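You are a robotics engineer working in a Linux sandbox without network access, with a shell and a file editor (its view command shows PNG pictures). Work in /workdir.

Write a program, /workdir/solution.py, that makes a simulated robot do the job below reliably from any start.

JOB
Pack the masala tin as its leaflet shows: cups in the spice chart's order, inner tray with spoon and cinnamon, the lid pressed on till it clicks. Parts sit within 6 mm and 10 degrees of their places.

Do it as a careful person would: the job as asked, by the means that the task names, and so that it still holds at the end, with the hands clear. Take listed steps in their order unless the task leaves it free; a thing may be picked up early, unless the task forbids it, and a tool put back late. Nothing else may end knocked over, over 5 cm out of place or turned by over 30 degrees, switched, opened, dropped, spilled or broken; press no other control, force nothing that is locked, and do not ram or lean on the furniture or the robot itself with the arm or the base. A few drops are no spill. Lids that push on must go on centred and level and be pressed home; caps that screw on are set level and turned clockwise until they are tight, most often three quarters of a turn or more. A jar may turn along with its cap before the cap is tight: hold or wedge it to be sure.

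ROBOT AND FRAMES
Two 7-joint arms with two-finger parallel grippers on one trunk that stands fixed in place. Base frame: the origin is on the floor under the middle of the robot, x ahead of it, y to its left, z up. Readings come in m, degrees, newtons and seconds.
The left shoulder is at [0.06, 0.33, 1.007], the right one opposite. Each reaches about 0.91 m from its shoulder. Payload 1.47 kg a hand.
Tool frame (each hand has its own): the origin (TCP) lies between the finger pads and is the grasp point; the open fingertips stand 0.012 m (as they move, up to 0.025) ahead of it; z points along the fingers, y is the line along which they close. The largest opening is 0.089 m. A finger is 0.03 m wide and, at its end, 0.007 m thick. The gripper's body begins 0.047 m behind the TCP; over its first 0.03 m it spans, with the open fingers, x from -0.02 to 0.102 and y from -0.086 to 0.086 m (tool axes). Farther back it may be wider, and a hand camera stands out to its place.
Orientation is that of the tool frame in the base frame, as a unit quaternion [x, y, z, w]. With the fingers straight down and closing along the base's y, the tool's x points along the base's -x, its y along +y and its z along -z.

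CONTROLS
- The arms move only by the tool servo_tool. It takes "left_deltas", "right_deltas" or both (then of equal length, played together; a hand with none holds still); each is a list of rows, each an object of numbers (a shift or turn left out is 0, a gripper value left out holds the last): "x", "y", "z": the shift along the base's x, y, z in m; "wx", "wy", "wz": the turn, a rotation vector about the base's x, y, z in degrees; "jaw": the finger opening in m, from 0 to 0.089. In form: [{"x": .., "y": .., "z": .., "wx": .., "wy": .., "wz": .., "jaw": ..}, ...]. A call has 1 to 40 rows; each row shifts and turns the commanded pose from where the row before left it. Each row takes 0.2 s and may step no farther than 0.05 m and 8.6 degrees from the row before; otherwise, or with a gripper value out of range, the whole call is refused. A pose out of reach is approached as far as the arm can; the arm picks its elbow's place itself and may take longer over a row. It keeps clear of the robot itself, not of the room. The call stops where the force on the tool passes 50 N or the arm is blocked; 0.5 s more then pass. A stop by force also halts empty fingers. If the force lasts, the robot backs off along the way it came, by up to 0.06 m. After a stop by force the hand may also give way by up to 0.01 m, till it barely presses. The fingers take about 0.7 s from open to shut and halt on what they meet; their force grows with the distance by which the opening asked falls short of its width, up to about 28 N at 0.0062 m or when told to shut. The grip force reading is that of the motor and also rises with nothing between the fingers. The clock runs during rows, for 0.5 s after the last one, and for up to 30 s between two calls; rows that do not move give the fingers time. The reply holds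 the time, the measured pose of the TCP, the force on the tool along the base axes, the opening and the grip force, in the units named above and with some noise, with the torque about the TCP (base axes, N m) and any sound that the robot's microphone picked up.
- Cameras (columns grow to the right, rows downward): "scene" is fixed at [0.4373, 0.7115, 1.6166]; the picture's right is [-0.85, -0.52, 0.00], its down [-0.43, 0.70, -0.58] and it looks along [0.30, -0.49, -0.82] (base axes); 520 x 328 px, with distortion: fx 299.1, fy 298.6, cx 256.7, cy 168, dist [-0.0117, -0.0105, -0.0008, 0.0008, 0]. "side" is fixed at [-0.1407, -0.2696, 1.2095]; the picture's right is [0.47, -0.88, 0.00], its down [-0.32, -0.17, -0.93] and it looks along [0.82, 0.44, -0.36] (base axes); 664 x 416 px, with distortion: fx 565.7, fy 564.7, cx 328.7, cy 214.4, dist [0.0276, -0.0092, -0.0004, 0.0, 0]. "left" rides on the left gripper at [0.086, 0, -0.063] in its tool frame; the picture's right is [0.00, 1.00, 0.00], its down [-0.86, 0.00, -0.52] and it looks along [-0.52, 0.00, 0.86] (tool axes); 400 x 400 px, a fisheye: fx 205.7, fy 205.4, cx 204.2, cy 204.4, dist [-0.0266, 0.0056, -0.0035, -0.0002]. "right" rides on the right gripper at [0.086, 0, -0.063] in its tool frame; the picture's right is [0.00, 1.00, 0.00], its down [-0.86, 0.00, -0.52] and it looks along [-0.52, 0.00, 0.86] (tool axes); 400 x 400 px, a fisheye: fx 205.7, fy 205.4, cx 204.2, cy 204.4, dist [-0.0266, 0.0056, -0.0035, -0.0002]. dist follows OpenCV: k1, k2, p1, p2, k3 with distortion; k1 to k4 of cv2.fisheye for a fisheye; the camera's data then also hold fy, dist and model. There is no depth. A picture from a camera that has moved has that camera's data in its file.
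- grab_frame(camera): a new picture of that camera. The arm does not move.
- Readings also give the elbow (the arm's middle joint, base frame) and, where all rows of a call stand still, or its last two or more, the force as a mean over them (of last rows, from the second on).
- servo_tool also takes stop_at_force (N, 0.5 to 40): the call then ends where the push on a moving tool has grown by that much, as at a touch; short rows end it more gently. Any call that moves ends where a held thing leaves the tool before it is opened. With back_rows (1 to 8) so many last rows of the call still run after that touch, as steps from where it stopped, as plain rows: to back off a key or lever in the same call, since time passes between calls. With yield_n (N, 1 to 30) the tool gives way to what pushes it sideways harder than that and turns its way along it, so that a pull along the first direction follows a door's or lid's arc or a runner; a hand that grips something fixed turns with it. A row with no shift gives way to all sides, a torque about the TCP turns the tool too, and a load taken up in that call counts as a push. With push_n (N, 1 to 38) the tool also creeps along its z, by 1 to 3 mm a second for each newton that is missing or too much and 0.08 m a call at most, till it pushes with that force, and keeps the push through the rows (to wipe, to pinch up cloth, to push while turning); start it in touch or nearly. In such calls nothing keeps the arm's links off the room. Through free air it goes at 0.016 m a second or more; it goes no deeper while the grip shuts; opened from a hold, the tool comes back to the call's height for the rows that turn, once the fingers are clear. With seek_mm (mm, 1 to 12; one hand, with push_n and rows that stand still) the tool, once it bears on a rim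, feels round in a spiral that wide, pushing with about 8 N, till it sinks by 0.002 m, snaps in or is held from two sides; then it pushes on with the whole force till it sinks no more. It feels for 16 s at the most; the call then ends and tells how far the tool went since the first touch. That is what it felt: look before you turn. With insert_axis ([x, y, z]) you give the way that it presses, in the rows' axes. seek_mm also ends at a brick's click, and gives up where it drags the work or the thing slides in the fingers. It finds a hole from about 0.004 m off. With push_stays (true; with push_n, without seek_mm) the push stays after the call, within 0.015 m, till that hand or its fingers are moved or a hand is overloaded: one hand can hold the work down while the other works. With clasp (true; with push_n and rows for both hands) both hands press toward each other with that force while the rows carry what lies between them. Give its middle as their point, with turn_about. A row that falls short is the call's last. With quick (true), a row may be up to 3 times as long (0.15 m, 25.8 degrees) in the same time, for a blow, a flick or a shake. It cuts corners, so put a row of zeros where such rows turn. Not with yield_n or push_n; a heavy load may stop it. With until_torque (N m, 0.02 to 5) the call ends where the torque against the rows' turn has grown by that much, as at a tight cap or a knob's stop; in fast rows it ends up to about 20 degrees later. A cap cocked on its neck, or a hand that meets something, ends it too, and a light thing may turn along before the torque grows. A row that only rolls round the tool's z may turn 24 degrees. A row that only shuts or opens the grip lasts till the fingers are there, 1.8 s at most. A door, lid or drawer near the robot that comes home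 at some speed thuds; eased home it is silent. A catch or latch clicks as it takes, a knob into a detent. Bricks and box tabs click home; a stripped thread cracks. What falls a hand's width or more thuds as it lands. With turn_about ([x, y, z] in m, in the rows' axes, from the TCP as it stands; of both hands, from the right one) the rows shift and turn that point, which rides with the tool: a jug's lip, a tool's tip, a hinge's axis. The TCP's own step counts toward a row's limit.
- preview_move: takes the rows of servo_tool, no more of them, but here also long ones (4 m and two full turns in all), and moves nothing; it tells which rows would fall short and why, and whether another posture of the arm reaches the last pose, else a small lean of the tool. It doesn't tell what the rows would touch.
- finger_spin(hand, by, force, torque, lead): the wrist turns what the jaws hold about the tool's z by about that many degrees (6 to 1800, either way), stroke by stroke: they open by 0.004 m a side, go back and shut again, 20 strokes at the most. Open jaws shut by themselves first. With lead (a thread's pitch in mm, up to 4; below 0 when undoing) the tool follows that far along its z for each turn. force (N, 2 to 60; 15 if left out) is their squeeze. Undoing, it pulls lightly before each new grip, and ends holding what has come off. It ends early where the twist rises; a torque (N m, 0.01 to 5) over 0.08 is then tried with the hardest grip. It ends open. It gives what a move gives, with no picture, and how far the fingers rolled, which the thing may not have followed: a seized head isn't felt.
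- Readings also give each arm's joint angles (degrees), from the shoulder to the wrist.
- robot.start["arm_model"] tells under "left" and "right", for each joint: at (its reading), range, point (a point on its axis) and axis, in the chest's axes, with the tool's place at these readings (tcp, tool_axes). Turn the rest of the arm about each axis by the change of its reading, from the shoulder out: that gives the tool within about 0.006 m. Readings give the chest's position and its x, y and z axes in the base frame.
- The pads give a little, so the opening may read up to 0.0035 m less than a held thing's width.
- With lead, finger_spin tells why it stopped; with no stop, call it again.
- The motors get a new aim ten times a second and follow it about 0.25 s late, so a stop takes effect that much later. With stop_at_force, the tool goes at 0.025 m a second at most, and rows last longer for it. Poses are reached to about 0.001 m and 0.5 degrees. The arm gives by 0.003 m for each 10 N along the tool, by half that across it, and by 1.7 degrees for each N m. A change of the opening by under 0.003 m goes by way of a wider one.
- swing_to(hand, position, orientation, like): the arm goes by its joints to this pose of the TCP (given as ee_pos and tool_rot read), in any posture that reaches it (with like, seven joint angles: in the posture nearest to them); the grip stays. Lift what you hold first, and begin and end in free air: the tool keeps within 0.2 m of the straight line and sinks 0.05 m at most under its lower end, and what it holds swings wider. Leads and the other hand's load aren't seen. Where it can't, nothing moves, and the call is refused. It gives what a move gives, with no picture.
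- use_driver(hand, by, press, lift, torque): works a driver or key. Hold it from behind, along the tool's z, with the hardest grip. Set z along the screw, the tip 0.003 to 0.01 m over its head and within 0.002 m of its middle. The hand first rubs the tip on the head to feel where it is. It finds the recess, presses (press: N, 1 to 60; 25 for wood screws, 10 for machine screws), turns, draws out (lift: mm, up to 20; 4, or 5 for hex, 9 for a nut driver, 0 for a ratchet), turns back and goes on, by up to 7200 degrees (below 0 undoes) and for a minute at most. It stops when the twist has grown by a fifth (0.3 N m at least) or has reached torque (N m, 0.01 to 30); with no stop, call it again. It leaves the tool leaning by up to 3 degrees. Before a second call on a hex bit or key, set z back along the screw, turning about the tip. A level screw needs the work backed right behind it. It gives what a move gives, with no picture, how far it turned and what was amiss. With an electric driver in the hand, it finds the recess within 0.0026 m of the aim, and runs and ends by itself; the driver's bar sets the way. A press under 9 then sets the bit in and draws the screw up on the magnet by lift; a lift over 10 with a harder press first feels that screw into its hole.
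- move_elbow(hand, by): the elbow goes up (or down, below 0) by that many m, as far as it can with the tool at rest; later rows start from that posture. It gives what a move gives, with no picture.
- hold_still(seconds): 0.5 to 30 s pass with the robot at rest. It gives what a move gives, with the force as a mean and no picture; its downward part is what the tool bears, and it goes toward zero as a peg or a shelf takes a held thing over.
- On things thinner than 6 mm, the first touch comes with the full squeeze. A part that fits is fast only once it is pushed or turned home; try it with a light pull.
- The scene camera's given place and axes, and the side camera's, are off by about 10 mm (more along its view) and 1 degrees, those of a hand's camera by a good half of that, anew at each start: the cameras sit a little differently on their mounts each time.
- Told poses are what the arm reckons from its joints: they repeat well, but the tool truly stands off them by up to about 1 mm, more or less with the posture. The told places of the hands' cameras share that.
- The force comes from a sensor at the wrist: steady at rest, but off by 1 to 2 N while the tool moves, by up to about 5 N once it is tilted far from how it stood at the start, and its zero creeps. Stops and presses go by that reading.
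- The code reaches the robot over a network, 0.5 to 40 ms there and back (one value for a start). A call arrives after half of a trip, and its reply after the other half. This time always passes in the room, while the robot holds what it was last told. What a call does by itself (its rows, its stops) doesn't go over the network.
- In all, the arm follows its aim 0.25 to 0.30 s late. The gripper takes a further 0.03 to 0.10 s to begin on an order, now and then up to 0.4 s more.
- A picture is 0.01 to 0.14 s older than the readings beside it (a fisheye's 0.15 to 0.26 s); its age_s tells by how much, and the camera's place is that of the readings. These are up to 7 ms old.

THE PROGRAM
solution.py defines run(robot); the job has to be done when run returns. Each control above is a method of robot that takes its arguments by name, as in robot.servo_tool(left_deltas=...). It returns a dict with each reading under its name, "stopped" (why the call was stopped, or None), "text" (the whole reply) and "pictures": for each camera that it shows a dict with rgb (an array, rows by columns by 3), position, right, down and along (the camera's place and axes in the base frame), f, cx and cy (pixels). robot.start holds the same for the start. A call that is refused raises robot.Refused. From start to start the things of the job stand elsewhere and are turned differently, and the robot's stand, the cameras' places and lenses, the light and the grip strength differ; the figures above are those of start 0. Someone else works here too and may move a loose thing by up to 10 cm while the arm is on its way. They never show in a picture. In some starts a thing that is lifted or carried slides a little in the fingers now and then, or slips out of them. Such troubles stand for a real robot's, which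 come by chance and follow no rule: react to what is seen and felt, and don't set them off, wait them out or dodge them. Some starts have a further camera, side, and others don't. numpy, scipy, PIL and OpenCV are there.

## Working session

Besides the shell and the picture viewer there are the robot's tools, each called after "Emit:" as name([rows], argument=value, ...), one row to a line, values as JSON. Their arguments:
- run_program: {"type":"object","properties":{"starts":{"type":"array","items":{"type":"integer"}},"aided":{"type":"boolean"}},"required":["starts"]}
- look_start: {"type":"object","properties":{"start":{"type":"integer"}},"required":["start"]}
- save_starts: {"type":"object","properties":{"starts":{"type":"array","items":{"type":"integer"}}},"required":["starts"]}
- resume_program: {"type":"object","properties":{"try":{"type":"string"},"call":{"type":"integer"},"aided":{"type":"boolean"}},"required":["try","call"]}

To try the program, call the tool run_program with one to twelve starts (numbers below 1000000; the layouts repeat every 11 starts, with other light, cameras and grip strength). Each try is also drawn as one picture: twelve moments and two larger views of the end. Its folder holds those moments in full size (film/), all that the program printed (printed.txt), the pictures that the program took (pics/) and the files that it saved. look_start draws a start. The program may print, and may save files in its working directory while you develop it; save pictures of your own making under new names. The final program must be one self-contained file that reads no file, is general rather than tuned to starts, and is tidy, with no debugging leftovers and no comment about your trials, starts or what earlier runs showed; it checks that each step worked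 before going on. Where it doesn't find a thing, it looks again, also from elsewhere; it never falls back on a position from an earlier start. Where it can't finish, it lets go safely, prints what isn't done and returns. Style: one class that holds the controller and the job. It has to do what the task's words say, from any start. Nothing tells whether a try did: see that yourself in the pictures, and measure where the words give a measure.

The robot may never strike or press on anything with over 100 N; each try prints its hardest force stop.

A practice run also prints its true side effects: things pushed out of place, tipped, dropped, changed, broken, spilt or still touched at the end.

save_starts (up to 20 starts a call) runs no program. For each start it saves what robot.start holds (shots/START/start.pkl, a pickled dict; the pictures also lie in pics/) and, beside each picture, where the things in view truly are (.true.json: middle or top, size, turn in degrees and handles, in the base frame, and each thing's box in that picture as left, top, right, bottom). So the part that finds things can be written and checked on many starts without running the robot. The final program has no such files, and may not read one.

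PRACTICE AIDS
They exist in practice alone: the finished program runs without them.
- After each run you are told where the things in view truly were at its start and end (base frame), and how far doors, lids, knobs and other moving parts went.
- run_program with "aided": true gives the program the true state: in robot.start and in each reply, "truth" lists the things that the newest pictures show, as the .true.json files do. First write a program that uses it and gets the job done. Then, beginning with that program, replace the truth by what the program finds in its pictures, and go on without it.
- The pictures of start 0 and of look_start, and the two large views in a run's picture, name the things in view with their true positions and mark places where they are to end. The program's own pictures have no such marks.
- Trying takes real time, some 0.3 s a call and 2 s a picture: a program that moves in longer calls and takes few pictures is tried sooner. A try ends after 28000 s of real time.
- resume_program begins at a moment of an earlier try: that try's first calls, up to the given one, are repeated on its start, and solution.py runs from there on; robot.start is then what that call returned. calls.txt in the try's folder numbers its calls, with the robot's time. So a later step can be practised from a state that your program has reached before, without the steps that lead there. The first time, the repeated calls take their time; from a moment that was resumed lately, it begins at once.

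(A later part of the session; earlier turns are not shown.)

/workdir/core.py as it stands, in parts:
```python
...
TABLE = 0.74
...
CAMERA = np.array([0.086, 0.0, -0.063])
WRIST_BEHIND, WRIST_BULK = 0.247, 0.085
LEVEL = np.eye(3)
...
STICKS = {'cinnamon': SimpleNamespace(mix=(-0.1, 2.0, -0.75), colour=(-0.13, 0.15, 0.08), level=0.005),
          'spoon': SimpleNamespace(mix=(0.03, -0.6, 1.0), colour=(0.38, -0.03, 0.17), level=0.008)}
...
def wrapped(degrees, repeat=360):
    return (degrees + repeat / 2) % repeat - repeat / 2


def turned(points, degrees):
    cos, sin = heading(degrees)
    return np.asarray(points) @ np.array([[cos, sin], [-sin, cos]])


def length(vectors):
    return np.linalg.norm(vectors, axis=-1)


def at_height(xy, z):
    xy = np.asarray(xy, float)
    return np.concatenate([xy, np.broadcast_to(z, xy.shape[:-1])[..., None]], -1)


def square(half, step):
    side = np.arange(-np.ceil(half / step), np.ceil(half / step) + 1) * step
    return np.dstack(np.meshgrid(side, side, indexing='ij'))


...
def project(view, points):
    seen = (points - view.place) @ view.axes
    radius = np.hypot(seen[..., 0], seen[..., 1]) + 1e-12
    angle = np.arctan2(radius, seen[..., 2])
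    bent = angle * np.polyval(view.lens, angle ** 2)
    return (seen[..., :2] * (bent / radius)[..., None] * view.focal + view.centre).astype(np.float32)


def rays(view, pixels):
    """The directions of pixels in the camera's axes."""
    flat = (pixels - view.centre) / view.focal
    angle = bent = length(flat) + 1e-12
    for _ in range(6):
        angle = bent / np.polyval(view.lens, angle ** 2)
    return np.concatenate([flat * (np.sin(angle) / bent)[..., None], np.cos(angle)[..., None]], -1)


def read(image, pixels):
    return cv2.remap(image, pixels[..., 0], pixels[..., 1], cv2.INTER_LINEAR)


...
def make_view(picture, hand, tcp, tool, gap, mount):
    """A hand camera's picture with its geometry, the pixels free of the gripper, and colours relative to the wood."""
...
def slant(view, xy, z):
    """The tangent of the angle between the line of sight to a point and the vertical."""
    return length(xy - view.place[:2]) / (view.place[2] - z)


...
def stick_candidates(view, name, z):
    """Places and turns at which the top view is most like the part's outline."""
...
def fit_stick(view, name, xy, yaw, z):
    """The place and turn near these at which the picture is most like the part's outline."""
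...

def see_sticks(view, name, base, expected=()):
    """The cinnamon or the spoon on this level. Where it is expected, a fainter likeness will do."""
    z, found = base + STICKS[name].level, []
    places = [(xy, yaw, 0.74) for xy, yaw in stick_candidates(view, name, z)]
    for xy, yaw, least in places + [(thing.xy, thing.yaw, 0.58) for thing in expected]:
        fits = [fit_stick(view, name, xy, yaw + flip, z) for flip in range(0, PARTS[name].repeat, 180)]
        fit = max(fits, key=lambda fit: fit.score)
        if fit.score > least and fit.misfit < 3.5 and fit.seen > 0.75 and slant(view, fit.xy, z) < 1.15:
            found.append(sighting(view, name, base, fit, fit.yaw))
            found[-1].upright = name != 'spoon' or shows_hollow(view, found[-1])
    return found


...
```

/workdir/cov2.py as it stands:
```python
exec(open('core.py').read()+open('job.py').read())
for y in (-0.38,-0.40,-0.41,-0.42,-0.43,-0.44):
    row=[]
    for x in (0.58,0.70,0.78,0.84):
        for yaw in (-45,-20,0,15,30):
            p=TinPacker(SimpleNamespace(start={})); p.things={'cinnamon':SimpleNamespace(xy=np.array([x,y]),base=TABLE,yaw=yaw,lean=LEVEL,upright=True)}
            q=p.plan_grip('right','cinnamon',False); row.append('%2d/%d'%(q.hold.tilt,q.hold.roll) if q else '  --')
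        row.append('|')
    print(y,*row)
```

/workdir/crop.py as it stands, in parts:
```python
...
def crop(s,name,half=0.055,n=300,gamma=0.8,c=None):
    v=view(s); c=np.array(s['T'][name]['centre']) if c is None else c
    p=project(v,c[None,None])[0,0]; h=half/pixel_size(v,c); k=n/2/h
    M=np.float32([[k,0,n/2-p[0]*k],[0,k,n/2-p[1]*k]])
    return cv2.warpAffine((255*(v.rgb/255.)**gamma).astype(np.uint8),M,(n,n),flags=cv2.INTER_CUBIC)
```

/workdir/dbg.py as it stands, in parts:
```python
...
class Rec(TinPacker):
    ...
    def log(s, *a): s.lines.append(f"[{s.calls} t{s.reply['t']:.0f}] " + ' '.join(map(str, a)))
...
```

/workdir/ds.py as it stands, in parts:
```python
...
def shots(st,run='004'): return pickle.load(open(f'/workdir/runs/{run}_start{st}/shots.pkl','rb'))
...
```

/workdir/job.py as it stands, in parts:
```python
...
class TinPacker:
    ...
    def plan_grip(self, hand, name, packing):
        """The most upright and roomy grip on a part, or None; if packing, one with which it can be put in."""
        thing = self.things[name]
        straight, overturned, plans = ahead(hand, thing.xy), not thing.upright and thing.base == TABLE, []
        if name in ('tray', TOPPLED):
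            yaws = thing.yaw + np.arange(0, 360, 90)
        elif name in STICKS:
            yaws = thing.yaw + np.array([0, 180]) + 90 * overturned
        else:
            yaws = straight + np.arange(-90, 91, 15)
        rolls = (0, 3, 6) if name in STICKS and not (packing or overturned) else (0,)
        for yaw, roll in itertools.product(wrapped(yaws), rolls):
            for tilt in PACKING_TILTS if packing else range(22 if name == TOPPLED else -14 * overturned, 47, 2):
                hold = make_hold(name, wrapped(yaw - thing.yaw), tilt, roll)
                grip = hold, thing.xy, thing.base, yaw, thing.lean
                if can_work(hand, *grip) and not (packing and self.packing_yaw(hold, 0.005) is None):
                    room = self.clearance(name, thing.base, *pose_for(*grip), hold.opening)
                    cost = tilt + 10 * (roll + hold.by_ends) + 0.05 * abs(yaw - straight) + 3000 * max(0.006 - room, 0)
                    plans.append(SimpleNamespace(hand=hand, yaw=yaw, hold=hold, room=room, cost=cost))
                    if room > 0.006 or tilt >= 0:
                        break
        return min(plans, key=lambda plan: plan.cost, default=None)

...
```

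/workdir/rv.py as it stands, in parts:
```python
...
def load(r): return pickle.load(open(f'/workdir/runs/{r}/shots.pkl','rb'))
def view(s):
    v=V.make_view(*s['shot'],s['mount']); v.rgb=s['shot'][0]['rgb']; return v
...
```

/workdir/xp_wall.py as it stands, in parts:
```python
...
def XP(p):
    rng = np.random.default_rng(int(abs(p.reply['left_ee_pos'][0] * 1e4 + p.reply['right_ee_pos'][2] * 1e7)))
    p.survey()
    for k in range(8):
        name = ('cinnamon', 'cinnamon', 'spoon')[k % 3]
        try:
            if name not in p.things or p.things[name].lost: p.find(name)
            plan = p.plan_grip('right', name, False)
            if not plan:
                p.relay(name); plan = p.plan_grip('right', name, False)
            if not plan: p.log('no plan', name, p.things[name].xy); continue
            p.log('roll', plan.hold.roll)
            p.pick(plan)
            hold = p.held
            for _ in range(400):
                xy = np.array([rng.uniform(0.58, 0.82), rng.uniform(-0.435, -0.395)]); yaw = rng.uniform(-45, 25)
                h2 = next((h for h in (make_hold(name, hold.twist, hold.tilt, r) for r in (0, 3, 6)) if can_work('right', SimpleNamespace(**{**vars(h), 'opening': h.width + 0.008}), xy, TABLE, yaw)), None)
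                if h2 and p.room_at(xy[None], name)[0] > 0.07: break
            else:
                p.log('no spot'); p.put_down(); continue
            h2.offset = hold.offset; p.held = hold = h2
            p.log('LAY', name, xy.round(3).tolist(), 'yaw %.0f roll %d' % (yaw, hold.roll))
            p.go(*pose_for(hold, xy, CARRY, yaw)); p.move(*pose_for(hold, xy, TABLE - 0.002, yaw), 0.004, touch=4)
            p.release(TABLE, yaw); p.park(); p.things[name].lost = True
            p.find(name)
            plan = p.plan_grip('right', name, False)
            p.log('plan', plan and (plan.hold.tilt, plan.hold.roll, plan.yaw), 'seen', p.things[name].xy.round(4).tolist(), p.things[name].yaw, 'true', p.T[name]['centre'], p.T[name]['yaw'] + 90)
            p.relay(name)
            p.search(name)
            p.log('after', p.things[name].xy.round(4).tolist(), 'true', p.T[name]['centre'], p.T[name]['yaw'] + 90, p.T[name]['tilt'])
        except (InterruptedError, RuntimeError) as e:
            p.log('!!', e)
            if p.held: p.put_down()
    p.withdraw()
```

View /workdir/v/a.png

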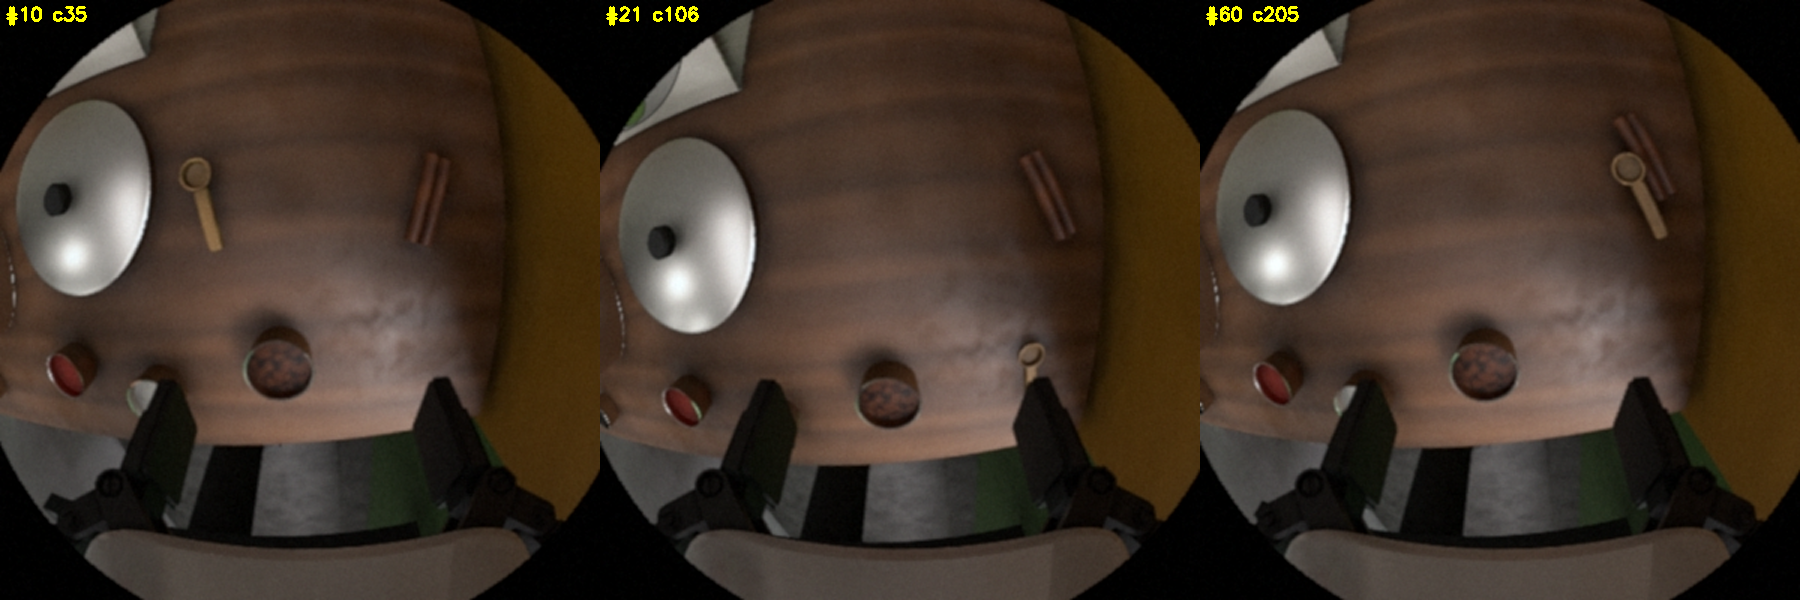

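```bash
cd /workdir && ls runs/048_start3 | head -20; sed -n 190,200p runs/048_start3/calls.txt | cut -c1-300; cat > t1.py <<'EOF'
import sys,pickle
exec(open('core.py').read())
for run,idx in (('runs/048_start3',[10,11,21,22,23,24,25,26]),('runs/048_start7',None)):
    S=pickle.load(open(run+'/shots.pkl','rb'))
    for i,s in enumerate(S):
        if idx and i not in idx: continue
        t=s['T'].get('cinnamon')
        if not t or t['centre'][1]>-0.39 or s['held']: continue
        v=make_view(*s['shot'],s['mount']); xy=np.array(t['centre'][:2]); z=TABLE+0.005
        if slant(v,xy,z)>1.2: continue
        f=fit_stick(v,'cinnamon',xy,t['yaw']+90,z)
        c=[(round(1e3*length(a-xy)),b) for a,b in stick_candidates(v,'cinnamon',z)]
        print(run[-6:],i,s['where'][-2],'slant %.2f score %.2f misfit %.1f seen %.2f'%(slant(v,xy,z),f.score,f.misfit,f.seen),((f.xy-xy)*1e3).round(1),'%.0f'%(f.yaw-t['yaw']-90),c)
EOF
python t1.py
```

```text
calls.txt
film
film.png
log.txt
pics
printed.txt
shots.pkl
solution.py
190 392.0 s servo_tool
191 392.0 s grab_frame
192 395.2 s servo_tool
193 395.3 s grab_frame
194 397.8 s servo_tool
195 401.8 s servo_tool
196 403.4 s servo_tool
197 405.8 s servo_tool
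198 408.1 s servo_tool
199 413.7 s servo_tool
200 415.5 s servo_tool
start3 10 search slant 0.40 score 0.64 misfit 0.5 seen 1.00 [ 1.8 -4.2] 1 [(4, np.float64(168.0)), (187, np.float64(168.0)), (171, np.float64(0.0))]
start3 11 pick slant 0.57 score 0.76 misfit 1.0 seen 1.00 [ 1.2 -2.4] -0 [(3, np.float64(156.0)), (139, np.float64(0.0)), (142, np.float64(0.0))]
start3 21 search slant 0.50 score 0.39 misfit 0.8 seen 1.00 [ 2. -1.] 0 [(204, np.float64(0.0)), (395, np.float64(168.0)), (191, np.float64(168.0))]
start3 22 search slant 0.57 score 0.53 misfit 0.7 seen 1.00 [ 2.9 -1.9] -0 [(196, np.float64(0.0)), (3, np.float64(24.0)), (340, np.float64(60.0))]
start3 23 search slant 0.69 score 0.56 misfit 0.6 seen 1.00 [0.2 1.8] -8 [(2, np.float64(12.0)), (193, np.float64(0.0)), (311, np.float64(48.0))]
start3 24 search slant 0.84 score 0.64 misfit 0.9 seen 0.71 [-5.4  3. ] 1 [(9, np.float64(24.0)), (190, np.float64(0.0)), (373, np.float64(60.0))]
start3 25 search slant 1.06 score 0.44 misfit inf seen 0.00 [100.9   4.3] -35 [(441, np.float64(24.0)), (55, np.float64(12.0)), (292, np.float64(48.0))]
start7 10 search slant 0.47 score 0.66 misfit 1.0 seen 1.00 [ 1.1 -3.5] 3 [(4, np.float64(12.0)), (157, np.float64(0.0)), (353, np.float64(72.0))]
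start7 11 pick slant 0.49 score 0.55 misfit 1.0 seen 1.00 [ 0.2 -0.7] 0 [(153, np.float64(0.0)), (258, np.float64(144.0)), (1, np.float64(0.0))]
start7 12 search slant 0.46 score 0.67 misfit 0.9 seen 1.00 [ 0.8 -2.9] 0 [(3, np.float64(0.0)), (159, np.float64(0.0)), (352, np.float64(72.0))]
start7 13 pick slant 0.49 score 0.58 misfit 1.0 seen 1.00 [ 0.6 -1.2] -0 [(2, np.float64(0.0)), (152, np.float64(0.0)), (294, np.float64(156.0))]
start7 14 pick slant 0.99 score 0.61 misfit 1.4 seen 1.00 [1.2 2.6] 3 [(2, np.float64(0.0)), (124, np.float64(0.0)), (154, np.float64(0.0))]
start7 15 search slant 0.57 score 0.78 misfit 0.9 seen 1.00 [ 1.5 -2.2] -0 [(1, np.float64(0.0)), (161, np.float64(0.0)), (284, np.float64(36.0))]
start7 16 pick slant 0.34 score 0.82 misfit 1.2 seen 1.00 [ 0.5 -0.6] 1 [(1, np.float64(0.0)), (91, np.float64(0.0)), (73, np.float64(0.0))]
start7 18 search slant 0.46 score 0.65 misfit 0.8 seen 1.00 [ 2.9 -2.9] 2 [(4, np.float64(0.0)), (159, np.float64(0.0)), (355, np.float64(60.0))]
start7 19 pick slant 0.50 score 0.66 misfit 0.8 seen 1.00 [-0.2 -0.1] -0 [(1, np.float64(0.0)), (156, np.float64(0.0)), (258, np.float64(144.0))]
start7 20 search slant 0.42 score 0.72 misfit 1.0 seen 1.00 [ 2.2 -1.9] 1 [(2, np.float64(0.0)), (307, np.float64(132.0)), (192, np.float64(0.0))]
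start7 21 pick slant 0.51 score 0.71 misfit 0.9 seen 1.00 [ 1.3 -0.9] -0 [(3, np.float64(0.0)), (67, np.float64(0.0)), (264, np.float64(156.0))]
start7 27 search slant 0.44 score 0.83 misfit 1.3 seen 1.00 [ 0.4 -1.2] 1 [(1, np.float64(24.0)), (75, np.float64(0.0)), (235, np.float64(36.0))]
start7 28 pick slant 0.49 score 0.86 misfit 1.0 seen 1.00 [-1.  -0.3] 0 [(0, np.float64(24.0)), (64, np.float64(0.0)), (236, np.float64(132.0))]
start7 31 search slant 0.46 score 0.78 misfit 1.2 seen 1.00 [ 1.3 -1.6] -0 [(2, np.float64(0.0)), (70, np.float64(0.0)), (244, np.float64(36.0))]
start7 32 pick slant 0.49 score 0.83 misfit 1.0 seen 1.00 [ 0.  -0.6] -1 [(1, np.float64(0.0)), (246, np.float64(132.0)), (240, np.float64(132.0))]
```

```bash
cd /workdir && cat > t2.py <<'EOF'
import sys,pickle
exec(open('core.py').read())
rows=[]
for run,idx in (('runs/048_start3',[10,21,22,23]),('runs/048_start7',[10,11,13,19,28])):
    S=pickle.load(open(run+'/shots.pkl','rb'))
    for i in idx:
        s=S[i]; t=s['T'].get('cinnamon')
        v=make_view(*s['shot'],s['mount']); xy=np.array(t['centre'][:2]); z=TABLE+0.005
        px=project(v,at_height(xy+square(0.06,0.0006)[::-1,::-1],z))
        rgb=read(np.asarray(s['shot'][0]['rgb']),px); c=read(v.colour,px)
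        g=lambda a,k:np.repeat(np.clip(128+k*(a-np.median(a)),0,255)[...,None],3,-1).astype(np.uint8)
        rows.append(np.vstack([np.clip(rgb*1.8,0,255).astype(np.uint8),g(c[...,0],200),g(c[...,1],600),g(c[...,2],600),g(c@np.float32(STICKS['cinnamon'].mix),400)]))
cv2.imwrite('v/a.png',np.hstack(rows)[...,::-1])
EOF
python t2.py; ls *.py *.pkl | tr '\n' ' '
```

```text
aid1.py cal0.py cand_023.py col0.py core.py core_v1.py core_v2.py core_v3.py core_v4.py core_v5.py core_v6.py core_v7.py core_v8.py corr.pkl cov.py cov2.py crop.py dbg.py ds.py e1.py e10.py e11.py e12.py e13.py e14.py e15.py e16.py e17.py e18.py e19.py e2.py e20.py e3.py e4.py e5.py e6.py e7.py e8.py e9.py full.py geo.py good_020.py good_023.py good_034.py good_038.py good_042.py inj.py job.py job_v1.py job_v2.py job_v3.py job_v4.py job_v5.py job_v6.py job_v7.py job_v8.py kin.py ln.py ln2.py ln3.pkl ln3.py ln4.py ln5.py lv.py lv2.py meas.py mm.py mont.py obs.pkl ov1.py per0.py pt.py rv.py sh.py sm.py solution.py t0.py t1.py t2.py t3.py t4.py t5.py t6.py tv.py v1.py v2.py v3.py vis.py wall.py wall2.py wall3.py wall4.py wall5.py xp.py xp0.py xp1.py xp2.py xp3.py xp_lean.py xp_wall.py 
```

View /workdir/v/a.png

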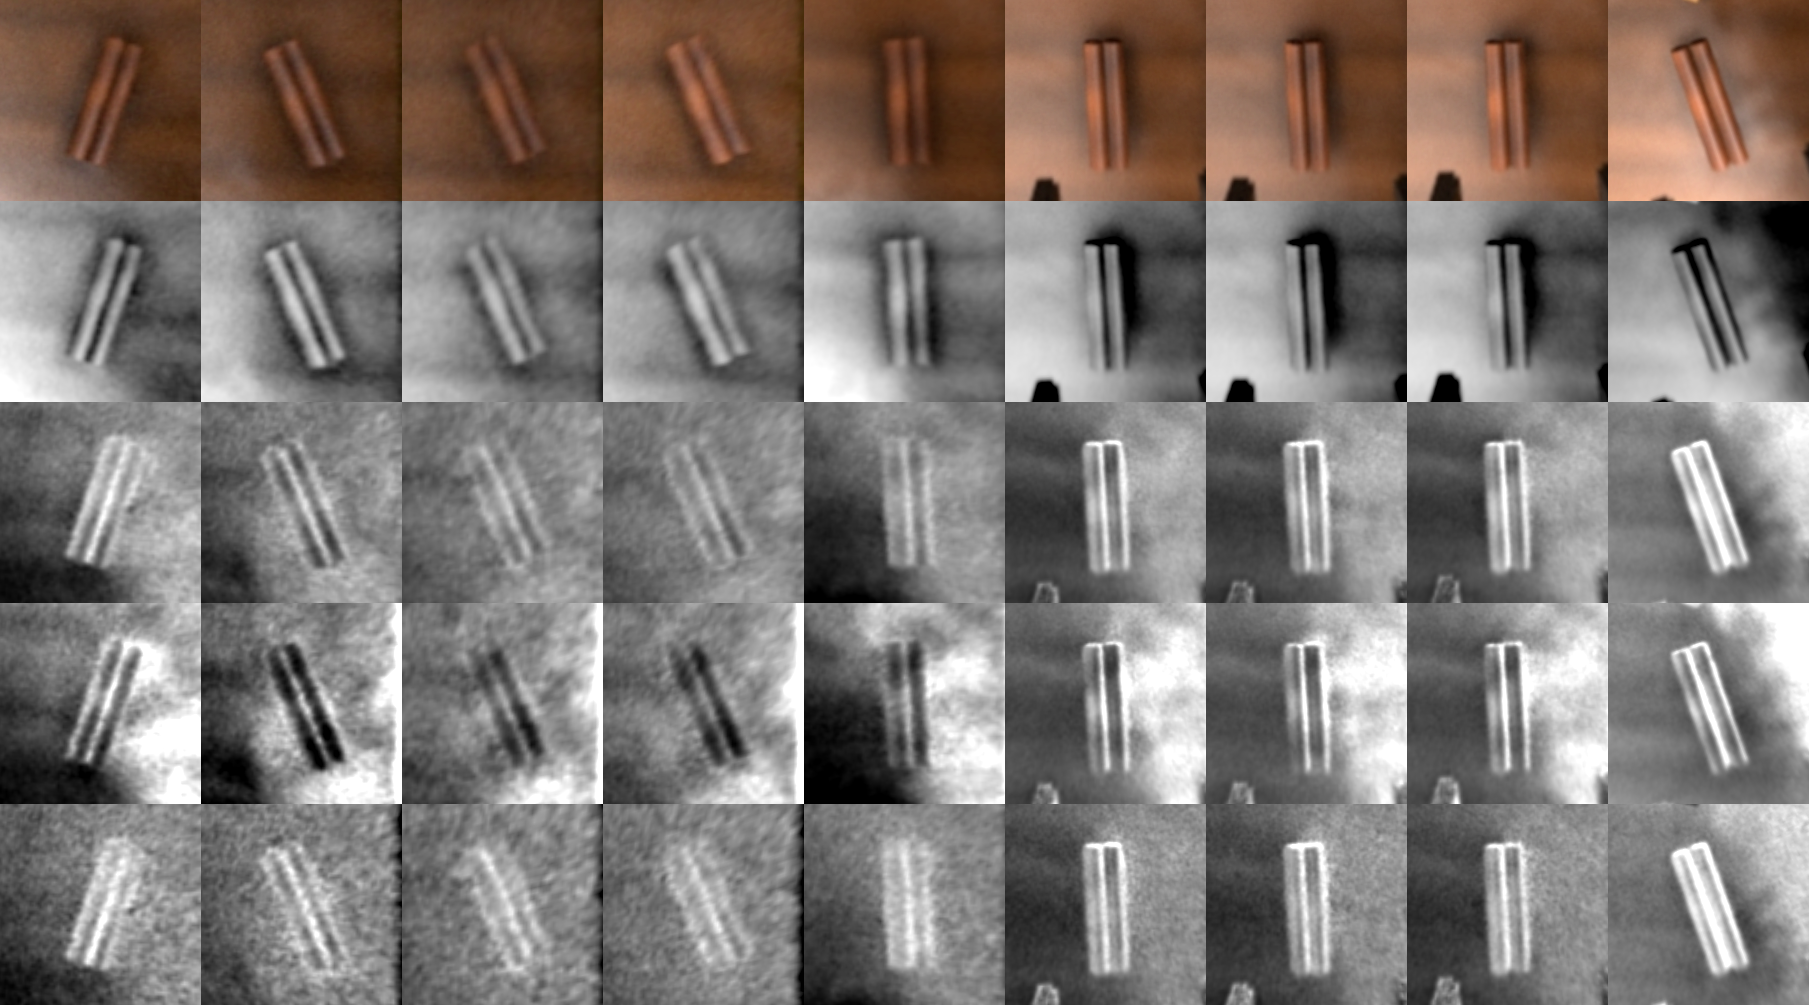

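```bash
cd /workdir && cat > solution.py <<'EOF'
def run(robot):
    r = robot.start
    for k in ('right_ee_pos', 'right_elbow', 'right_joint angles', 'right_tool_rot', 'stopped'): print(k, r.get(k))
    robot.grab_frame(camera='scene')
EOF
ls runs | wc -l; ls runs/*/shots.pkl | wc -l; du -shc runs/*/shots.pkl | tail -1; nproc; cat ds.py | head -30
```

```text
177
73
1.7G	total
2
import pickle,numpy as np,cv2
from scipy.spatial.transform import Rotation as Rot
np.set_printoptions(precision=4,suppress=True,linewidth=170)
def shots(st,run='004'): return pickle.load(open(f'/workdir/runs/{run}_start{st}/shots.pkl','rb'))
def grid(ims,cols,out,sc=1):
    ims=[cv2.resize(i if i.ndim==3 else np.dstack([i]*3),None,fx=sc,fy=sc,interpolation=cv2.INTER_CUBIC) for i in ims]
    H=max(i.shape[0] for i in ims);W=max(i.shape[1] for i in ims)
    m=np.zeros(((len(ims)+cols-1)//cols*H,cols*W,3),np.uint8)
    for k,i in enumerate(ims): m[k//cols*H:k//cols*H+i.shape[0],k%cols*W:k%cols*W+i.shape[1]]=np.clip(i,0,255)
    cv2.imwrite('/workdir/v/'+out,m[:,:,::-1])
```

Emit:
resume_program(try="048_start3", call=198)

```text
start 3: the program ran to its end; ended at 408 s after 1 calls; force stops 0; side effects: masala spoon is still touched; picture: runs/049_start3/film.png
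truly, at the start (base frame, m): masala tin middle [0.747, 0.14, 0.771], turned -101.0 degrees; salt cup middle [0.585, -0.143, 0.758], turned -104.0 degrees; turmeric cup middle [0.595, 0.422, 0.758], turned -109.0 degrees; mustard seed cup middle [0.579, 0.222, 0.758], turned -99.0 degrees; chilli powder cup middle [0.614, -0.034, 0.758], turned -91.0 degrees; cardamom cup middle [0.576, 0.519, 0.758], turned -90.0 degrees; clove cup middle [0.614, -0.267, 0.758], turned -58.0 degrees; coriander seed cup middle [0.813, 0.497, 0.758], turned -103.0 degrees; inner tray middle [0.768, 0.353, 0.749], turned -93.0 degrees; spice spoon middle [0.747, -0.223, 0.745], turned -82.0 degrees; cinnamon stick middle [0.723, -0.324, 0.746], turned -84.0 degrees; masala tin lid middle [0.785, -0.088, 0.759], turned -90.0 degrees
truly, at the end (base frame, m): masala tin middle [0.747, 0.14, 0.771], turned -101.0 degrees; salt cup middle [0.585, -0.143, 0.758], turned -104.0 degrees; turmeric cup middle [0.595, 0.422, 0.758], turned -109.0 degrees; mustard seed cup middle [0.579, 0.222, 0.758], turned -99.0 degrees; chilli powder cup middle [0.614, -0.034, 0.758], turned -91.0 degrees; cardamom cup middle [0.576, 0.519, 0.758], turned -90.0 degrees; clove cup middle [0.614, -0.267, 0.758], turned -58.0 degrees; coriander seed cup middle [0.813, 0.497, 0.758], turned -103.0 degrees; inner tray middle [0.768, 0.353, 0.749], turned -93.0 degrees; spice spoon middle [0.735, -0.422, 0.82], turned -81.0 degrees; cinnamon stick middle [0.768, -0.419, 0.746], turned -67.0 degrees; masala tin lid middle [0.785, -0.088, 0.759], turned -90.0 degrees; masala leaflet middle [0.991, 0.35, 0.873], turned -88.0 degrees
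right_ee_pos [0.7285, -0.4218, 0.842]
right_elbow [0.3078, -0.3829, 1.1629]
right_joint angles [-14.8, 48.4, 13.0, 67.7, -14.6, 64.3, -9.4]
right_tool_rot [0.996, 0.083, 0.003, 0.031]
stopped None
```

```bash
cd /workdir && cat core.py job.py > solution.py; ls runs/049_start3/film runs/049_start3/pics | tail -20; python -c "
from PIL import Image
im=Image.open('runs/049_start3/film.png'); print(im.size); w,h=im.size; im.crop((0,int(h*0.55),w,h)).save('v/a.png')"
```

```text
runs/049_start3/film:
00_0s.png
01_22s.png
02_70s.png
03_89s.png
04_106s.png
05_132s.png
06_170s.png
07_204s.png
08_247s.png
09_295s.png
10_372s.png
11_408s.png

runs/049_start3/pics:
234_scene.json
234_scene.png
(1280, 1000)
```

View /workdir/v/a.png

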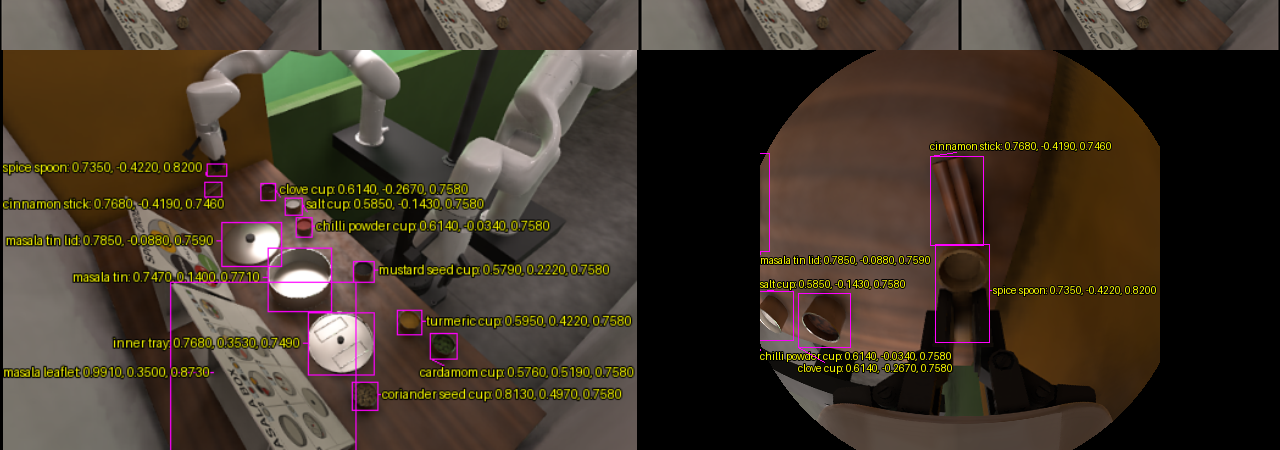

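```bash
cd /workdir && cat > rib.py <<'EOF'
import sys,pickle,glob,time
exec(open('core.py').read())
cv2.setNumThreads(1)
def ribs(view,xy,yaw,z):
    along,across=np.linspace(-0.03,0.03,16),np.arange(-16,17)*0.0115/12
    lines=np.dstack(np.meshgrid(along,across,indexing='ij')); best=(0,0)
    wave=np.exp(2j*np.pi*across/0.0115)*np.hanning(len(across)+2)[1:-1]
    wave=wave-wave.mean()
    for turn in range(-9,10,3):
        b=read(view.bright,project(view,at_height(xy+turned(lines,yaw+turn),z)))
        c=(b-b.mean(1,keepdims=True))@wave/np.abs(wave).sum()*2
        best=max(best,(abs(c.mean()),abs(c.mean())/np.sqrt(np.mean(abs(c)**2)+1e-9),min(abs(c[:8].mean()),abs(c[8:].mean())),abs(c.mean())/(b.std()+1e-6),turn))
    return best
out=[]; part=int(sys.argv[1])
for f in sorted(glob.glob('runs/*/shots.pkl'))[part::2]:
    S=pickle.load(open(f,'rb'))
    if not S or not isinstance(S[0],dict) or 'mount' not in S[0] or not S[-1].get('T'): continue
    m={s['shot'][1]:s['mount'] for s in S}
    for i,s in enumerate(S):
        t=s['T'].get('cinnamon')
        if not t or s['held'] or (i>9 and i%3 and '048' not in f) or (i>45 and '048' in f): continue
        v=make_view(*s['shot'],m[s['shot'][1]]); z=TABLE+0.005; xy=np.array(t['centre'][:2])
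        for a,b in stick_candidates(v,'cinnamon',z):
            g=fit_stick(v,'cinnamon',a,b,z)
            out.append(dict(f=f,i=i,err=length(g.xy-xy),tz=t['centre'][2],dyaw=wrapped(g.yaw-t['yaw']-90,180),score=g.score,misfit=g.misfit,seen=g.seen,slant=slant(v,g.xy,z),rib=ribs(v,g.xy,g.yaw,z),xy=g.xy,yaw=g.yaw,h=v.place[2]-z))
pickle.dump(out,open('rib%d.pkl'%part,'wb')); print(len(out))
EOF
(timeout 560 python rib.py 0 & timeout 560 python rib.py 1; wait)
```

```text
1995
2073
```

```bash
cd /workdir && cat > rib2.py <<'EOF'
import pickle,numpy as np
D=pickle.load(open('rib0.pkl','rb'))+pickle.load(open('rib1.pkl','rb'))
D=[d for d in D if d['misfit']<3.5 and d['seen']>0.75 and d['slant']<1.15]
T=[d for d in D if d['err']<0.01 and d['tz']<0.75]; F=[d for d in D if d['err']>0.06]
print(len(T),len(F))
for nm,G in (('true',T),('false',F)):
    print(nm,'score',np.percentile([d['score'] for d in G],[0,5,25,50,75,95,100]).round(2))
    for k,n in enumerate(('amp','coh','minhalf','rel')): print(nm,n,np.percentile([d['rib'][k] for d in G],[0,5,25,50,75,95,99,100]).round(3))
print('weak true')
for d in sorted(T,key=lambda d:d['score'])[:30]: print(d['f'][5:-10],d['i'],'%.2f'%d['score'],np.round(d['rib'],2),'slant %.2f h %.2f mis %.1f'%(d['slant'],d['h'],d['misfit']))
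print('strong false')
for d in sorted(F,key=lambda d:-d['rib'][2])[:15]: print(d['f'][5:-10],d['i'],'%.2f'%d['score'],np.round(d['rib'],2),d['xy'].round(3),'slant %.2f mis %.1f'%(d['slant'],d['misfit']))
EOF
python rib2.py
```

```text
306 1864
true score [0.53 0.67 0.77 0.87 0.9  0.92 0.94]
true amp [0.093 0.133 0.176 0.222 0.28  0.334 0.353 0.364]
true coh [0.819 0.976 0.986 0.991 0.994 0.997 0.998 0.998]
true minhalf [0.088 0.127 0.172 0.215 0.27  0.327 0.344 0.355]
true rel [0.322 0.607 1.023 1.329 1.409 1.479 1.559 1.578]
false score [0.21 0.48 0.52 0.55 0.58 0.63 0.77]
false amp [0.002 0.007 0.015 0.027 0.047 0.109 0.171 0.252]
false coh [0.048 0.317 0.472 0.584 0.686 0.871 0.977 0.99 ]
false minhalf [0.    0.002 0.006 0.011 0.023 0.075 0.158 0.247]
false rel [0.014 0.055 0.088 0.124 0.169 0.262 0.383 0.557]
weak true
048_start3 22 0.53 [0.17 0.98 0.15 1.05 0.  ] slant 0.58 h 0.29 mis 0.7
048_start7 11 0.55 [0.27 0.99 0.25 0.92 0.  ] slant 0.49 h 0.17 mis 1.0
048_start3 23 0.56 [0.16 0.99 0.15 0.8  9.  ] slant 0.68 h 0.23 mis 0.6
048_start7 13 0.58 [0.28 0.98 0.27 0.92 0.  ] slant 0.49 h 0.17 mis 1.0
048_start7 14 0.61 [0.09 0.98 0.09 0.42 0.  ] slant 0.98 h 0.17 mis 1.4
048_start3 10 0.64 [0.27 0.98 0.25 1.31 0.  ] slant 0.42 h 0.24 mis 0.5
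008_start2 21 0.64 [0.18 0.99 0.17 0.68 0.  ] slant 0.95 h 0.17 mis 0.6
048_start3 7 0.65 [0.14 0.98 0.13 0.74 0.  ] slant 0.87 h 0.28 mis 0.4
048_start3 14 0.65 [0.29 0.99 0.27 1.34 0.  ] slant 0.41 h 0.24 mis 0.6
048_start3 12 0.65 [0.27 0.98 0.25 1.25 0.  ] slant 0.43 h 0.23 mis 0.6
048_start7 18 0.65 [0.21 0.98 0.2  0.97 0.  ] slant 0.48 h 0.25 mis 0.8
048_start7 19 0.66 [0.27 0.99 0.26 0.94 0.  ] slant 0.50 h 0.17 mis 0.8
032_start0 8 0.66 [0.11 0.96 0.1  0.44 0.  ] slant 1.13 h 0.24 mis 0.8
048_start7 10 0.66 [ 0.2   0.99  0.19  0.92 -3.  ] slant 0.48 h 0.25 mis 1.0
021_start24 24 0.66 [0.28 0.99 0.27 0.97 0.  ] slant 0.92 h 0.18 mis 0.6
048_start7 12 0.67 [0.22 1.   0.21 1.   0.  ] slant 0.47 h 0.25 mis 0.9
032_start0 93 0.67 [0.11 0.96 0.09 0.44 0.  ] slant 1.13 h 0.24 mis 1.1
040_start0 8 0.67 [0.12 0.97 0.11 0.46 0.  ] slant 1.13 h 0.24 mis 0.9
008_start2 8 0.67 [0.15 0.99 0.15 0.63 0.  ] slant 1.07 h 0.24 mis 0.6
008_start2 33 0.67 [0.26 0.99 0.24 1.13 0.  ] slant 0.75 h 0.16 mis 0.5
009_start0 8 0.67 [ 0.12  0.98  0.11  0.46 -3.  ] slant 1.12 h 0.24 mis 0.8
014_start10 8 0.67 [0.15 1.   0.15 0.55 0.  ] slant 1.11 h 0.24 mis 1.1
014_start0 8 0.68 [ 0.12  0.98  0.11  0.46 -3.  ] slant 1.14 h 0.24 mis 0.9
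040_start2 8 0.68 [0.16 0.99 0.16 0.67 0.  ] slant 1.06 h 0.24 mis 0.7
048_start3 15 0.68 [0.34 0.99 0.32 1.35 0.  ] slant 0.54 h 0.16 mis 1.5
018_start10 8 0.69 [0.18 1.   0.17 0.62 0.  ] slant 1.09 h 0.24 mis 1.2
019_start10 8 0.69 [0.17 1.   0.17 0.59 0.  ] slant 1.10 h 0.23 mis 1.1
022_start46 8 0.69 [0.21 0.99 0.2  0.7  0.  ] slant 1.04 h 0.24 mis 0.3
041_start3 7 0.70 [0.13 0.97 0.12 0.71 0.  ] slant 0.87 h 0.28 mis 0.4
041_start10 8 0.70 [0.17 1.   0.16 0.6  0.  ] slant 1.09 h 0.23 mis 1.1
strong false
048_start3 2 0.55 [0.25 0.98 0.25 0.41 6.  ] [0.509 0.195] slant 0.62 mis 3.3
041_start3 2 0.54 [0.24 0.98 0.24 0.4  6.  ] [0.508 0.194] slant 0.62 mis 3.3
009_start3 2 0.54 [0.23 0.98 0.23 0.38 6.  ] [0.508 0.194] slant 0.62 mis 3.4
048_start3 34 0.55 [0.23 0.99 0.23 0.38 3.  ] [0.509 0.198] slant 0.61 mis 3.2
032_start17 81 0.54 [ 0.23  0.98  0.22  0.42 -3.  ] [0.509 0.198] slant 0.62 mis 3.3
032_start17 2 0.55 [0.24 0.98 0.22 0.41 0.  ] [0.51  0.198] slant 0.62 mis 3.3
048_start3 42 0.57 [0.21 0.97 0.21 0.35 3.  ] [0.51  0.198] slant 0.61 mis 3.2
014_start3 2 0.56 [0.19 0.98 0.18 0.33 3.  ] [0.51  0.203] slant 0.60 mis 3.3
040_start9 2 0.58 [0.17 0.97 0.17 0.37 0.  ] [0.51  0.196] slant 0.63 mis 3.4
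041_start9 2 0.58 [0.18 0.97 0.17 0.37 0.  ] [0.51  0.196] slant 0.63 mis 3.4
032_start23 135 0.62 [0.17 0.99 0.17 0.36 0.  ] [0.51  0.194] slant 0.62 mis 3.5
041_start7 2 0.55 [0.19 0.98 0.17 0.37 0.  ] [0.511 0.196] slant 0.61 mis 2.8
027_start9 2 0.57 [0.17 0.99 0.17 0.36 0.  ] [0.511 0.196] slant 0.63 mis 3.4
009_start6 2 0.54 [0.16 0.96 0.17 0.34 3.  ] [0.509 0.204] slant 0.62 mis 3.0
032_start0 120 0.54 [0.17 0.97 0.16 0.37 0.  ] [0.508 0.198] slant 0.63 mis 3.1
```

```bash
cd /workdir && python - <<'EOF'
s=open('core.py').read()
old='''def see_sticks(view, name, base, expected=()):
    """The cinnamon or the spoon on this level. Where it is expected, a fainter likeness will do."""
'''
new='''def shows_ribs(view, stick, z):
    """Whether two bright ribs run along a stick between dark lines, as they do on the cinnamon in any light."""
    along, across = np.linspace(-0.03, 0.03, 16), np.linspace(-0.016, 0.016, 35)
    lines = np.dstack(np.meshgrid(along, across, indexing='ij'))
    wave = np.exp(2j * np.pi * across / 0.0115) * np.hanning(len(across))
    patches = (read(view.bright, project(view, at_height(stick.xy + turned(lines, stick.yaw + turn), z)))
               for turn in range(-9, 10, 3))
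    return any(abs((bright.mean(0) - bright.mean()) @ wave) > 0.33 * np.abs(wave).sum() * np.hypot(bright.std(), 0.05)
               for bright in patches)


def see_sticks(view, name, base, expected=()):
    """The cinnamon or the spoon on this level. Where it is expected or shows ribs, a fainter likeness will do."""
'''
assert old in s; s=s.replace(old,new)
old='''        if fit.score > least and fit.misfit < 3.5 and fit.seen > 0.75 and slant(view, fit.xy, z) < 1.15:
'''
new='''        if name == 'cinnamon' and shows_ribs(view, fit, z):
            least = 0.35
        if fit.score > least and fit.misfit < 3.5 and fit.seen > 0.75 and slant(view, fit.xy, z) < 1.15:
'''
assert old in s; s=s.replace(old,new)
s=s.replace('WRIST_BEHIND, WRIST_BULK = 0.247, 0.085','WRIST_BEHIND, WRIST_BULK = 0.247, 0.1')
open('core.py','w').write(s)
j=open('job.py').read(); assert 'rolls = (0, 3, 6)' in j
open('job.py','w').write(j.replace('rolls = (0, 3, 6)','rolls = (0, 4, 8)'))
EOF
cat > rib3.py <<'EOF'
import pickle,itertools
exec(open('core.py').read())
D=pickle.load(open('rib0.pkl','rb'))+pickle.load(open('rib1.pkl','rb'))
D=[d for d in D if d['misfit']<3.5 and d['seen']>0.75 and d['slant']<1.15 and (d['rib'][3]>0.3 or d['score']>0.7)]
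res=[]
for f,G in itertools.groupby(D,key=lambda d:d['f']):
    S=pickle.load(open(f,'rb')); m={s['shot'][1]:s['mount'] for s in S}
    for d in G:
        s=S[d['i']]; v=make_view(*s['shot'],m[s['shot'][1]])
        d['ok']=shows_ribs(v,SimpleNamespace(**d),TABLE+0.005)
T=[d for d in D if d['err']<0.01 and d['tz']<0.75]; F=[d for d in D if d['err']>0.01]
print('true',len(T),'old',sum(d['score']>0.74 for d in T),'new',sum(d['score']>0.74 or d['ok'] for d in T))
for d in F:
    if d['ok'] or d['score']>0.74: print(d['f'][5:-10],d['i'],'ribs',d['ok'],'err %.3f tz %.3f score %.2f'%(d['err'],d['tz'],d['score']),d['xy'].round(3))
for run in ('runs/048_start3','runs/048_start7'):
    S=pickle.load(open(run+'/shots.pkl','rb'))
    for i,s in enumerate(S[:60]):
        t=s['T'].get('spoon')
        if not t or t['centre'][1]>-0.39 or s['held']: continue
        v=make_view(*s['shot'],s['mount']); xy=np.array(t['centre'][:2]); z=TABLE+0.008
        if slant(v,xy,z)>1.0: continue
        f=fit_stick(v,'spoon',xy,t['yaw']+90,z)
        print(run[-6:],i,'spoon slant %.2f score %.2f misfit %.1f seen %.2f'%(slant(v,xy,z),f.score,f.misfit,f.seen),((f.xy-xy)*1e3).round(1))
EOF
python rib3.py; python cov2.py
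```

```text
true 306 old 247 new 287
009_start1 48 ribs True err 0.013 tz 0.789 score 0.74 [0.709 0.1  ]
009_start1 54 ribs True err 0.014 tz 0.789 score 0.75 [0.709 0.099]
009_start7 54 ribs True err 0.012 tz 0.789 score 0.75 [0.753 0.089]
012_start7 2 ribs True err 0.046 tz 0.789 score 0.67 [0.783 0.125]
012_start7 3 ribs True err 0.036 tz 0.789 score 0.64 [0.779 0.112]
012_start7 7 ribs True err 0.043 tz 0.789 score 0.68 [0.783 0.12 ]
014_start8 42 ribs True err 0.016 tz 0.789 score 0.72 [0.705 0.073]
018_start21 42 ribs True err 0.015 tz 0.789 score 0.73 [0.741 0.106]
018_start24 39 ribs True err 0.015 tz 0.789 score 0.74 [0.763 0.114]
018_start28 51 ribs True err 0.041 tz 0.789 score 0.57 [0.672 0.06 ]
018_start31 39 ribs True err 0.015 tz 0.789 score 0.76 [0.742 0.097]
022_start46 2 ribs False err 0.371 tz 0.746 score 0.77 [0.808 0.022]
022_start50 39 ribs True err 0.013 tz 0.789 score 0.73 [0.698 0.082]
040_start0 48 ribs True err 0.013 tz 0.789 score 0.74 [0.699 0.102]
040_start0 84 ribs True err 0.034 tz 0.789 score 0.80 [0.74  0.112]
040_start5 69 ribs True err 0.026 tz 0.789 score 0.68 [0.746 0.088]
040_start8 66 ribs True err 0.034 tz 0.789 score 0.70 [0.798 0.089]
040_start8 69 ribs True err 0.026 tz 0.789 score 0.70 [0.787 0.088]
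040_start8 72 ribs True err 0.053 tz 0.789 score 0.76 [0.817 0.083]
040_start8 78 ribs True err 0.041 tz 0.789 score 0.71 [0.807 0.092]
041_start1 45 ribs True err 0.034 tz 0.789 score 0.73 [0.736 0.113]
041_start3 69 ribs True err 0.017 tz 0.789 score 0.73 [0.76 0.09]
041_start3 72 ribs True err 0.017 tz 0.789 score 0.74 [0.756 0.091]
041_start7 69 ribs False err 0.308 tz 0.789 score 0.76 [0.522 0.311]
009_start6 54 ribs True err 0.015 tz 0.789 score 0.71 [0.695 0.078]
011_start7 2 ribs True err 0.029 tz 0.789 score 0.68 [0.765 0.12 ]
011_start7 4 ribs True err 0.042 tz 0.789 score 0.68 [0.782 0.12 ]
011_start7 6 ribs True err 0.029 tz 0.789 score 0.67 [0.765 0.12 ]
011_start7 8 ribs True err 0.028 tz 0.789 score 0.68 [0.764 0.12 ]
011_start7 12 ribs True err 0.029 tz 0.789 score 0.69 [0.765 0.12 ]
011_start7 18 ribs True err 0.028 tz 0.789 score 0.67 [0.764 0.12 ]
014_start5 48 ribs True err 0.016 tz 0.789 score 0.70 [0.735 0.092]
018_start10 48 ribs True err 0.014 tz 0.789 score 0.73 [0.739 0.106]
018_start23 45 ribs True err 0.014 tz 0.789 score 0.77 [0.709 0.096]
018_start29 48 ribs True err 0.015 tz 0.789 score 0.70 [0.755 0.086]
021_start23 48 ribs True err 0.037 tz 0.789 score 0.67 [0.73  0.133]
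021_start23 51 ribs True err 0.015 tz 0.789 score 0.76 [0.712 0.096]
022_start44 39 ribs True err 0.014 tz 0.789 score 0.75 [0.717 0.104]
022_start47 51 ribs True err 0.019 tz 0.789 score 0.66 [0.761 0.083]
022_start51 39 ribs True err 0.016 tz 0.789 score 0.71 [0.758 0.086]
024_start62 42 ribs True err 0.018 tz 0.789 score 0.70 [0.76  0.085]
028_start9 7 ribs True err 0.010 tz 0.746 score 0.75 [ 0.724 -0.286]
040_start2 63 ribs True err 0.019 tz 0.789 score 0.72 [0.768 0.141]
040_start2 66 ribs True err 0.038 tz 0.789 score 0.79 [0.792 0.119]
040_start2 72 ribs True err 0.036 tz 0.789 score 0.74 [0.79 0.12]
040_start6 60 ribs True err 0.015 tz 0.789 score 0.74 [0.678 0.078]
041_start10 54 ribs True err 0.015 tz 0.789 score 0.73 [0.727 0.105]
041_start10 60 ribs True err 0.035 tz 0.789 score 0.82 [0.771 0.112]
041_start10 66 ribs True err 0.029 tz 0.789 score 0.81 [0.763 0.112]
041_start10 69 ribs True err 0.034 tz 0.789 score 0.82 [0.769 0.123]
041_start4 63 ribs True err 0.012 tz 0.789 score 0.78 [0.744 0.06 ]
041_start4 69 ribs True err 0.038 tz 0.789 score 0.72 [0.774 0.07 ]
041_start4 75 ribs True err 0.034 tz 0.789 score 0.77 [0.771 0.075]
041_start9 42 ribs True err 0.013 tz 0.789 score 0.76 [0.738 0.1  ]
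041_start9 48 ribs True err 0.035 tz 0.789 score 0.72 [0.762 0.094]
041_start9 51 ribs True err 0.032 tz 0.789 score 0.71 [0.759 0.093]
start3 18 spoon slant 0.43 score 0.81 misfit 0.9 seen 1.00 [ 0.  -0.4]
start3 19 spoon slant 0.53 score 0.88 misfit 0.7 seen 1.00 [-1.9 -0.3]
start3 21 spoon slant 0.83 score 0.83 misfit 1.5 seen 0.43 [-1.5 -2.5]
start3 22 spoon slant 0.50 score 0.85 misfit 1.5 seen 1.00 [ 0.  -0.1]
start3 23 spoon slant 0.61 score 0.81 misfit 1.3 seen 1.00 [0. 0.]
start3 24 spoon slant 0.63 score 0.74 misfit 1.2 seen 1.00 [0.2 0.9]
start3 25 spoon slant 0.80 score 0.63 misfit 1.0 seen 1.00 [1.2 2.7]
start3 45 spoon slant 0.63 score 0.74 misfit 1.1 seen 1.00 [0.  0.9]
start3 46 spoon slant 0.51 score 0.83 misfit 1.5 seen 1.00 [0.5 0.3]
start3 54 spoon slant 0.80 score 0.65 misfit 0.9 seen 1.00 [0.3 1.8]
start3 55 spoon slant 0.61 score 0.82 misfit 1.3 seen 1.00 [0.2 0.1]
start3 58 spoon slant 0.43 score 0.83 misfit 1.0 seen 1.00 [ 0.3 -0.1]
start3 59 spoon slant 0.52 score 0.89 misfit 0.7 seen 1.00 [-0.9  0. ]
start7 15 spoon slant 0.41 score 0.78 misfit 0.7 seen 1.00 [ 2.7 -2.1]
start7 16 spoon slant 0.48 score 0.89 misfit 0.4 seen 1.00 [-1.1 -0.2]
start7 25 spoon slant 0.51 score 0.73 misfit 1.2 seen 1.00 [ 2.1 -1.5]
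start7 26 spoon slant 0.91 score 0.55 misfit 1.8 seen 1.00 [0.4 2.1]
start7 27 spoon slant 0.51 score 0.72 misfit 1.1 seen 1.00 [ 3.5 -2.6]
start7 28 spoon slant 0.20 score 0.81 misfit 1.5 seen 1.00 [ 2.1 -1.5]
start7 31 spoon slant 0.50 score 0.73 misfit 1.3 seen 1.00 [ 2.8 -2.2]
start7 32 spoon slant 0.08 score 0.86 misfit 1.1 seen 1.00 [ 0.7 -1.1]
-0.38  0/0  0/0  0/0  0/0  0/0 |  0/0  0/0  0/0  0/0  0/0 |  6/0  4/0  4/0  4/0  6/0 | 24/0 18/0 18/0 18/4 16/8 |
-0.4  6/0  4/0  0/4  0/4  0/4 |  6/0  4/0  0/4  0/4  0/4 |  6/0  6/0  4/4  4/4  2/4 | 24/0 18/0 18/4 16/8   -- |
-0.41 16/0 10/0  0/4  0/4  0/4 | 16/0 10/0  0/4  0/4  0/4 | 16/0 10/0  4/4  2/8  0/8 | 24/0 18/0 18/4 16/8   -- |
-0.42 24/0 16/0  0/8  0/8  0/8 | 24/0 16/0  0/8  0/8  0/8 | 24/0 16/0  4/8  2/8  0/8 | 24/0 18/0 18/8   --   -- |
-0.43 32/0 24/0  0/8  0/8   -- | 32/0 24/0  0/8  0/8   -- | 32/0 24/0  4/8   --   -- | 32/0 24/0 18/8   --   -- |
-0.44 38/0 34/0   --   --   -- | 38/0 34/0   --   --   -- | 38/0 34/0   --   --   -- | 38/0 34/0   --   --   -- |
```

```bash
cd /workdir && python - <<'EOF'
s=open('xp_wall.py').read()
s=s.replace("for r in (0, 3, 6)","for r in (0, 4, 8)").replace("p.things[name].lost = True\n","p.things[name].lost = True; p.things[name].xy = xy + [0, 0.08]\n").replace("rng.uniform(-0.435, -0.395)","rng.uniform(-0.43, -0.40)").replace("range(8)","range(6)")
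s=s.replace("p.log('after', p.things[name].xy.round(4).tolist(), 'true', p.T[name]['centre'], p.T[name]['yaw'] + 90, p.T[name]['tilt'])","")
open('xp_wall.py','w').write(s)
EOF
cat core.py job.py dbg.py xp_wall.py > solution.py
```

```text
(no output)
```

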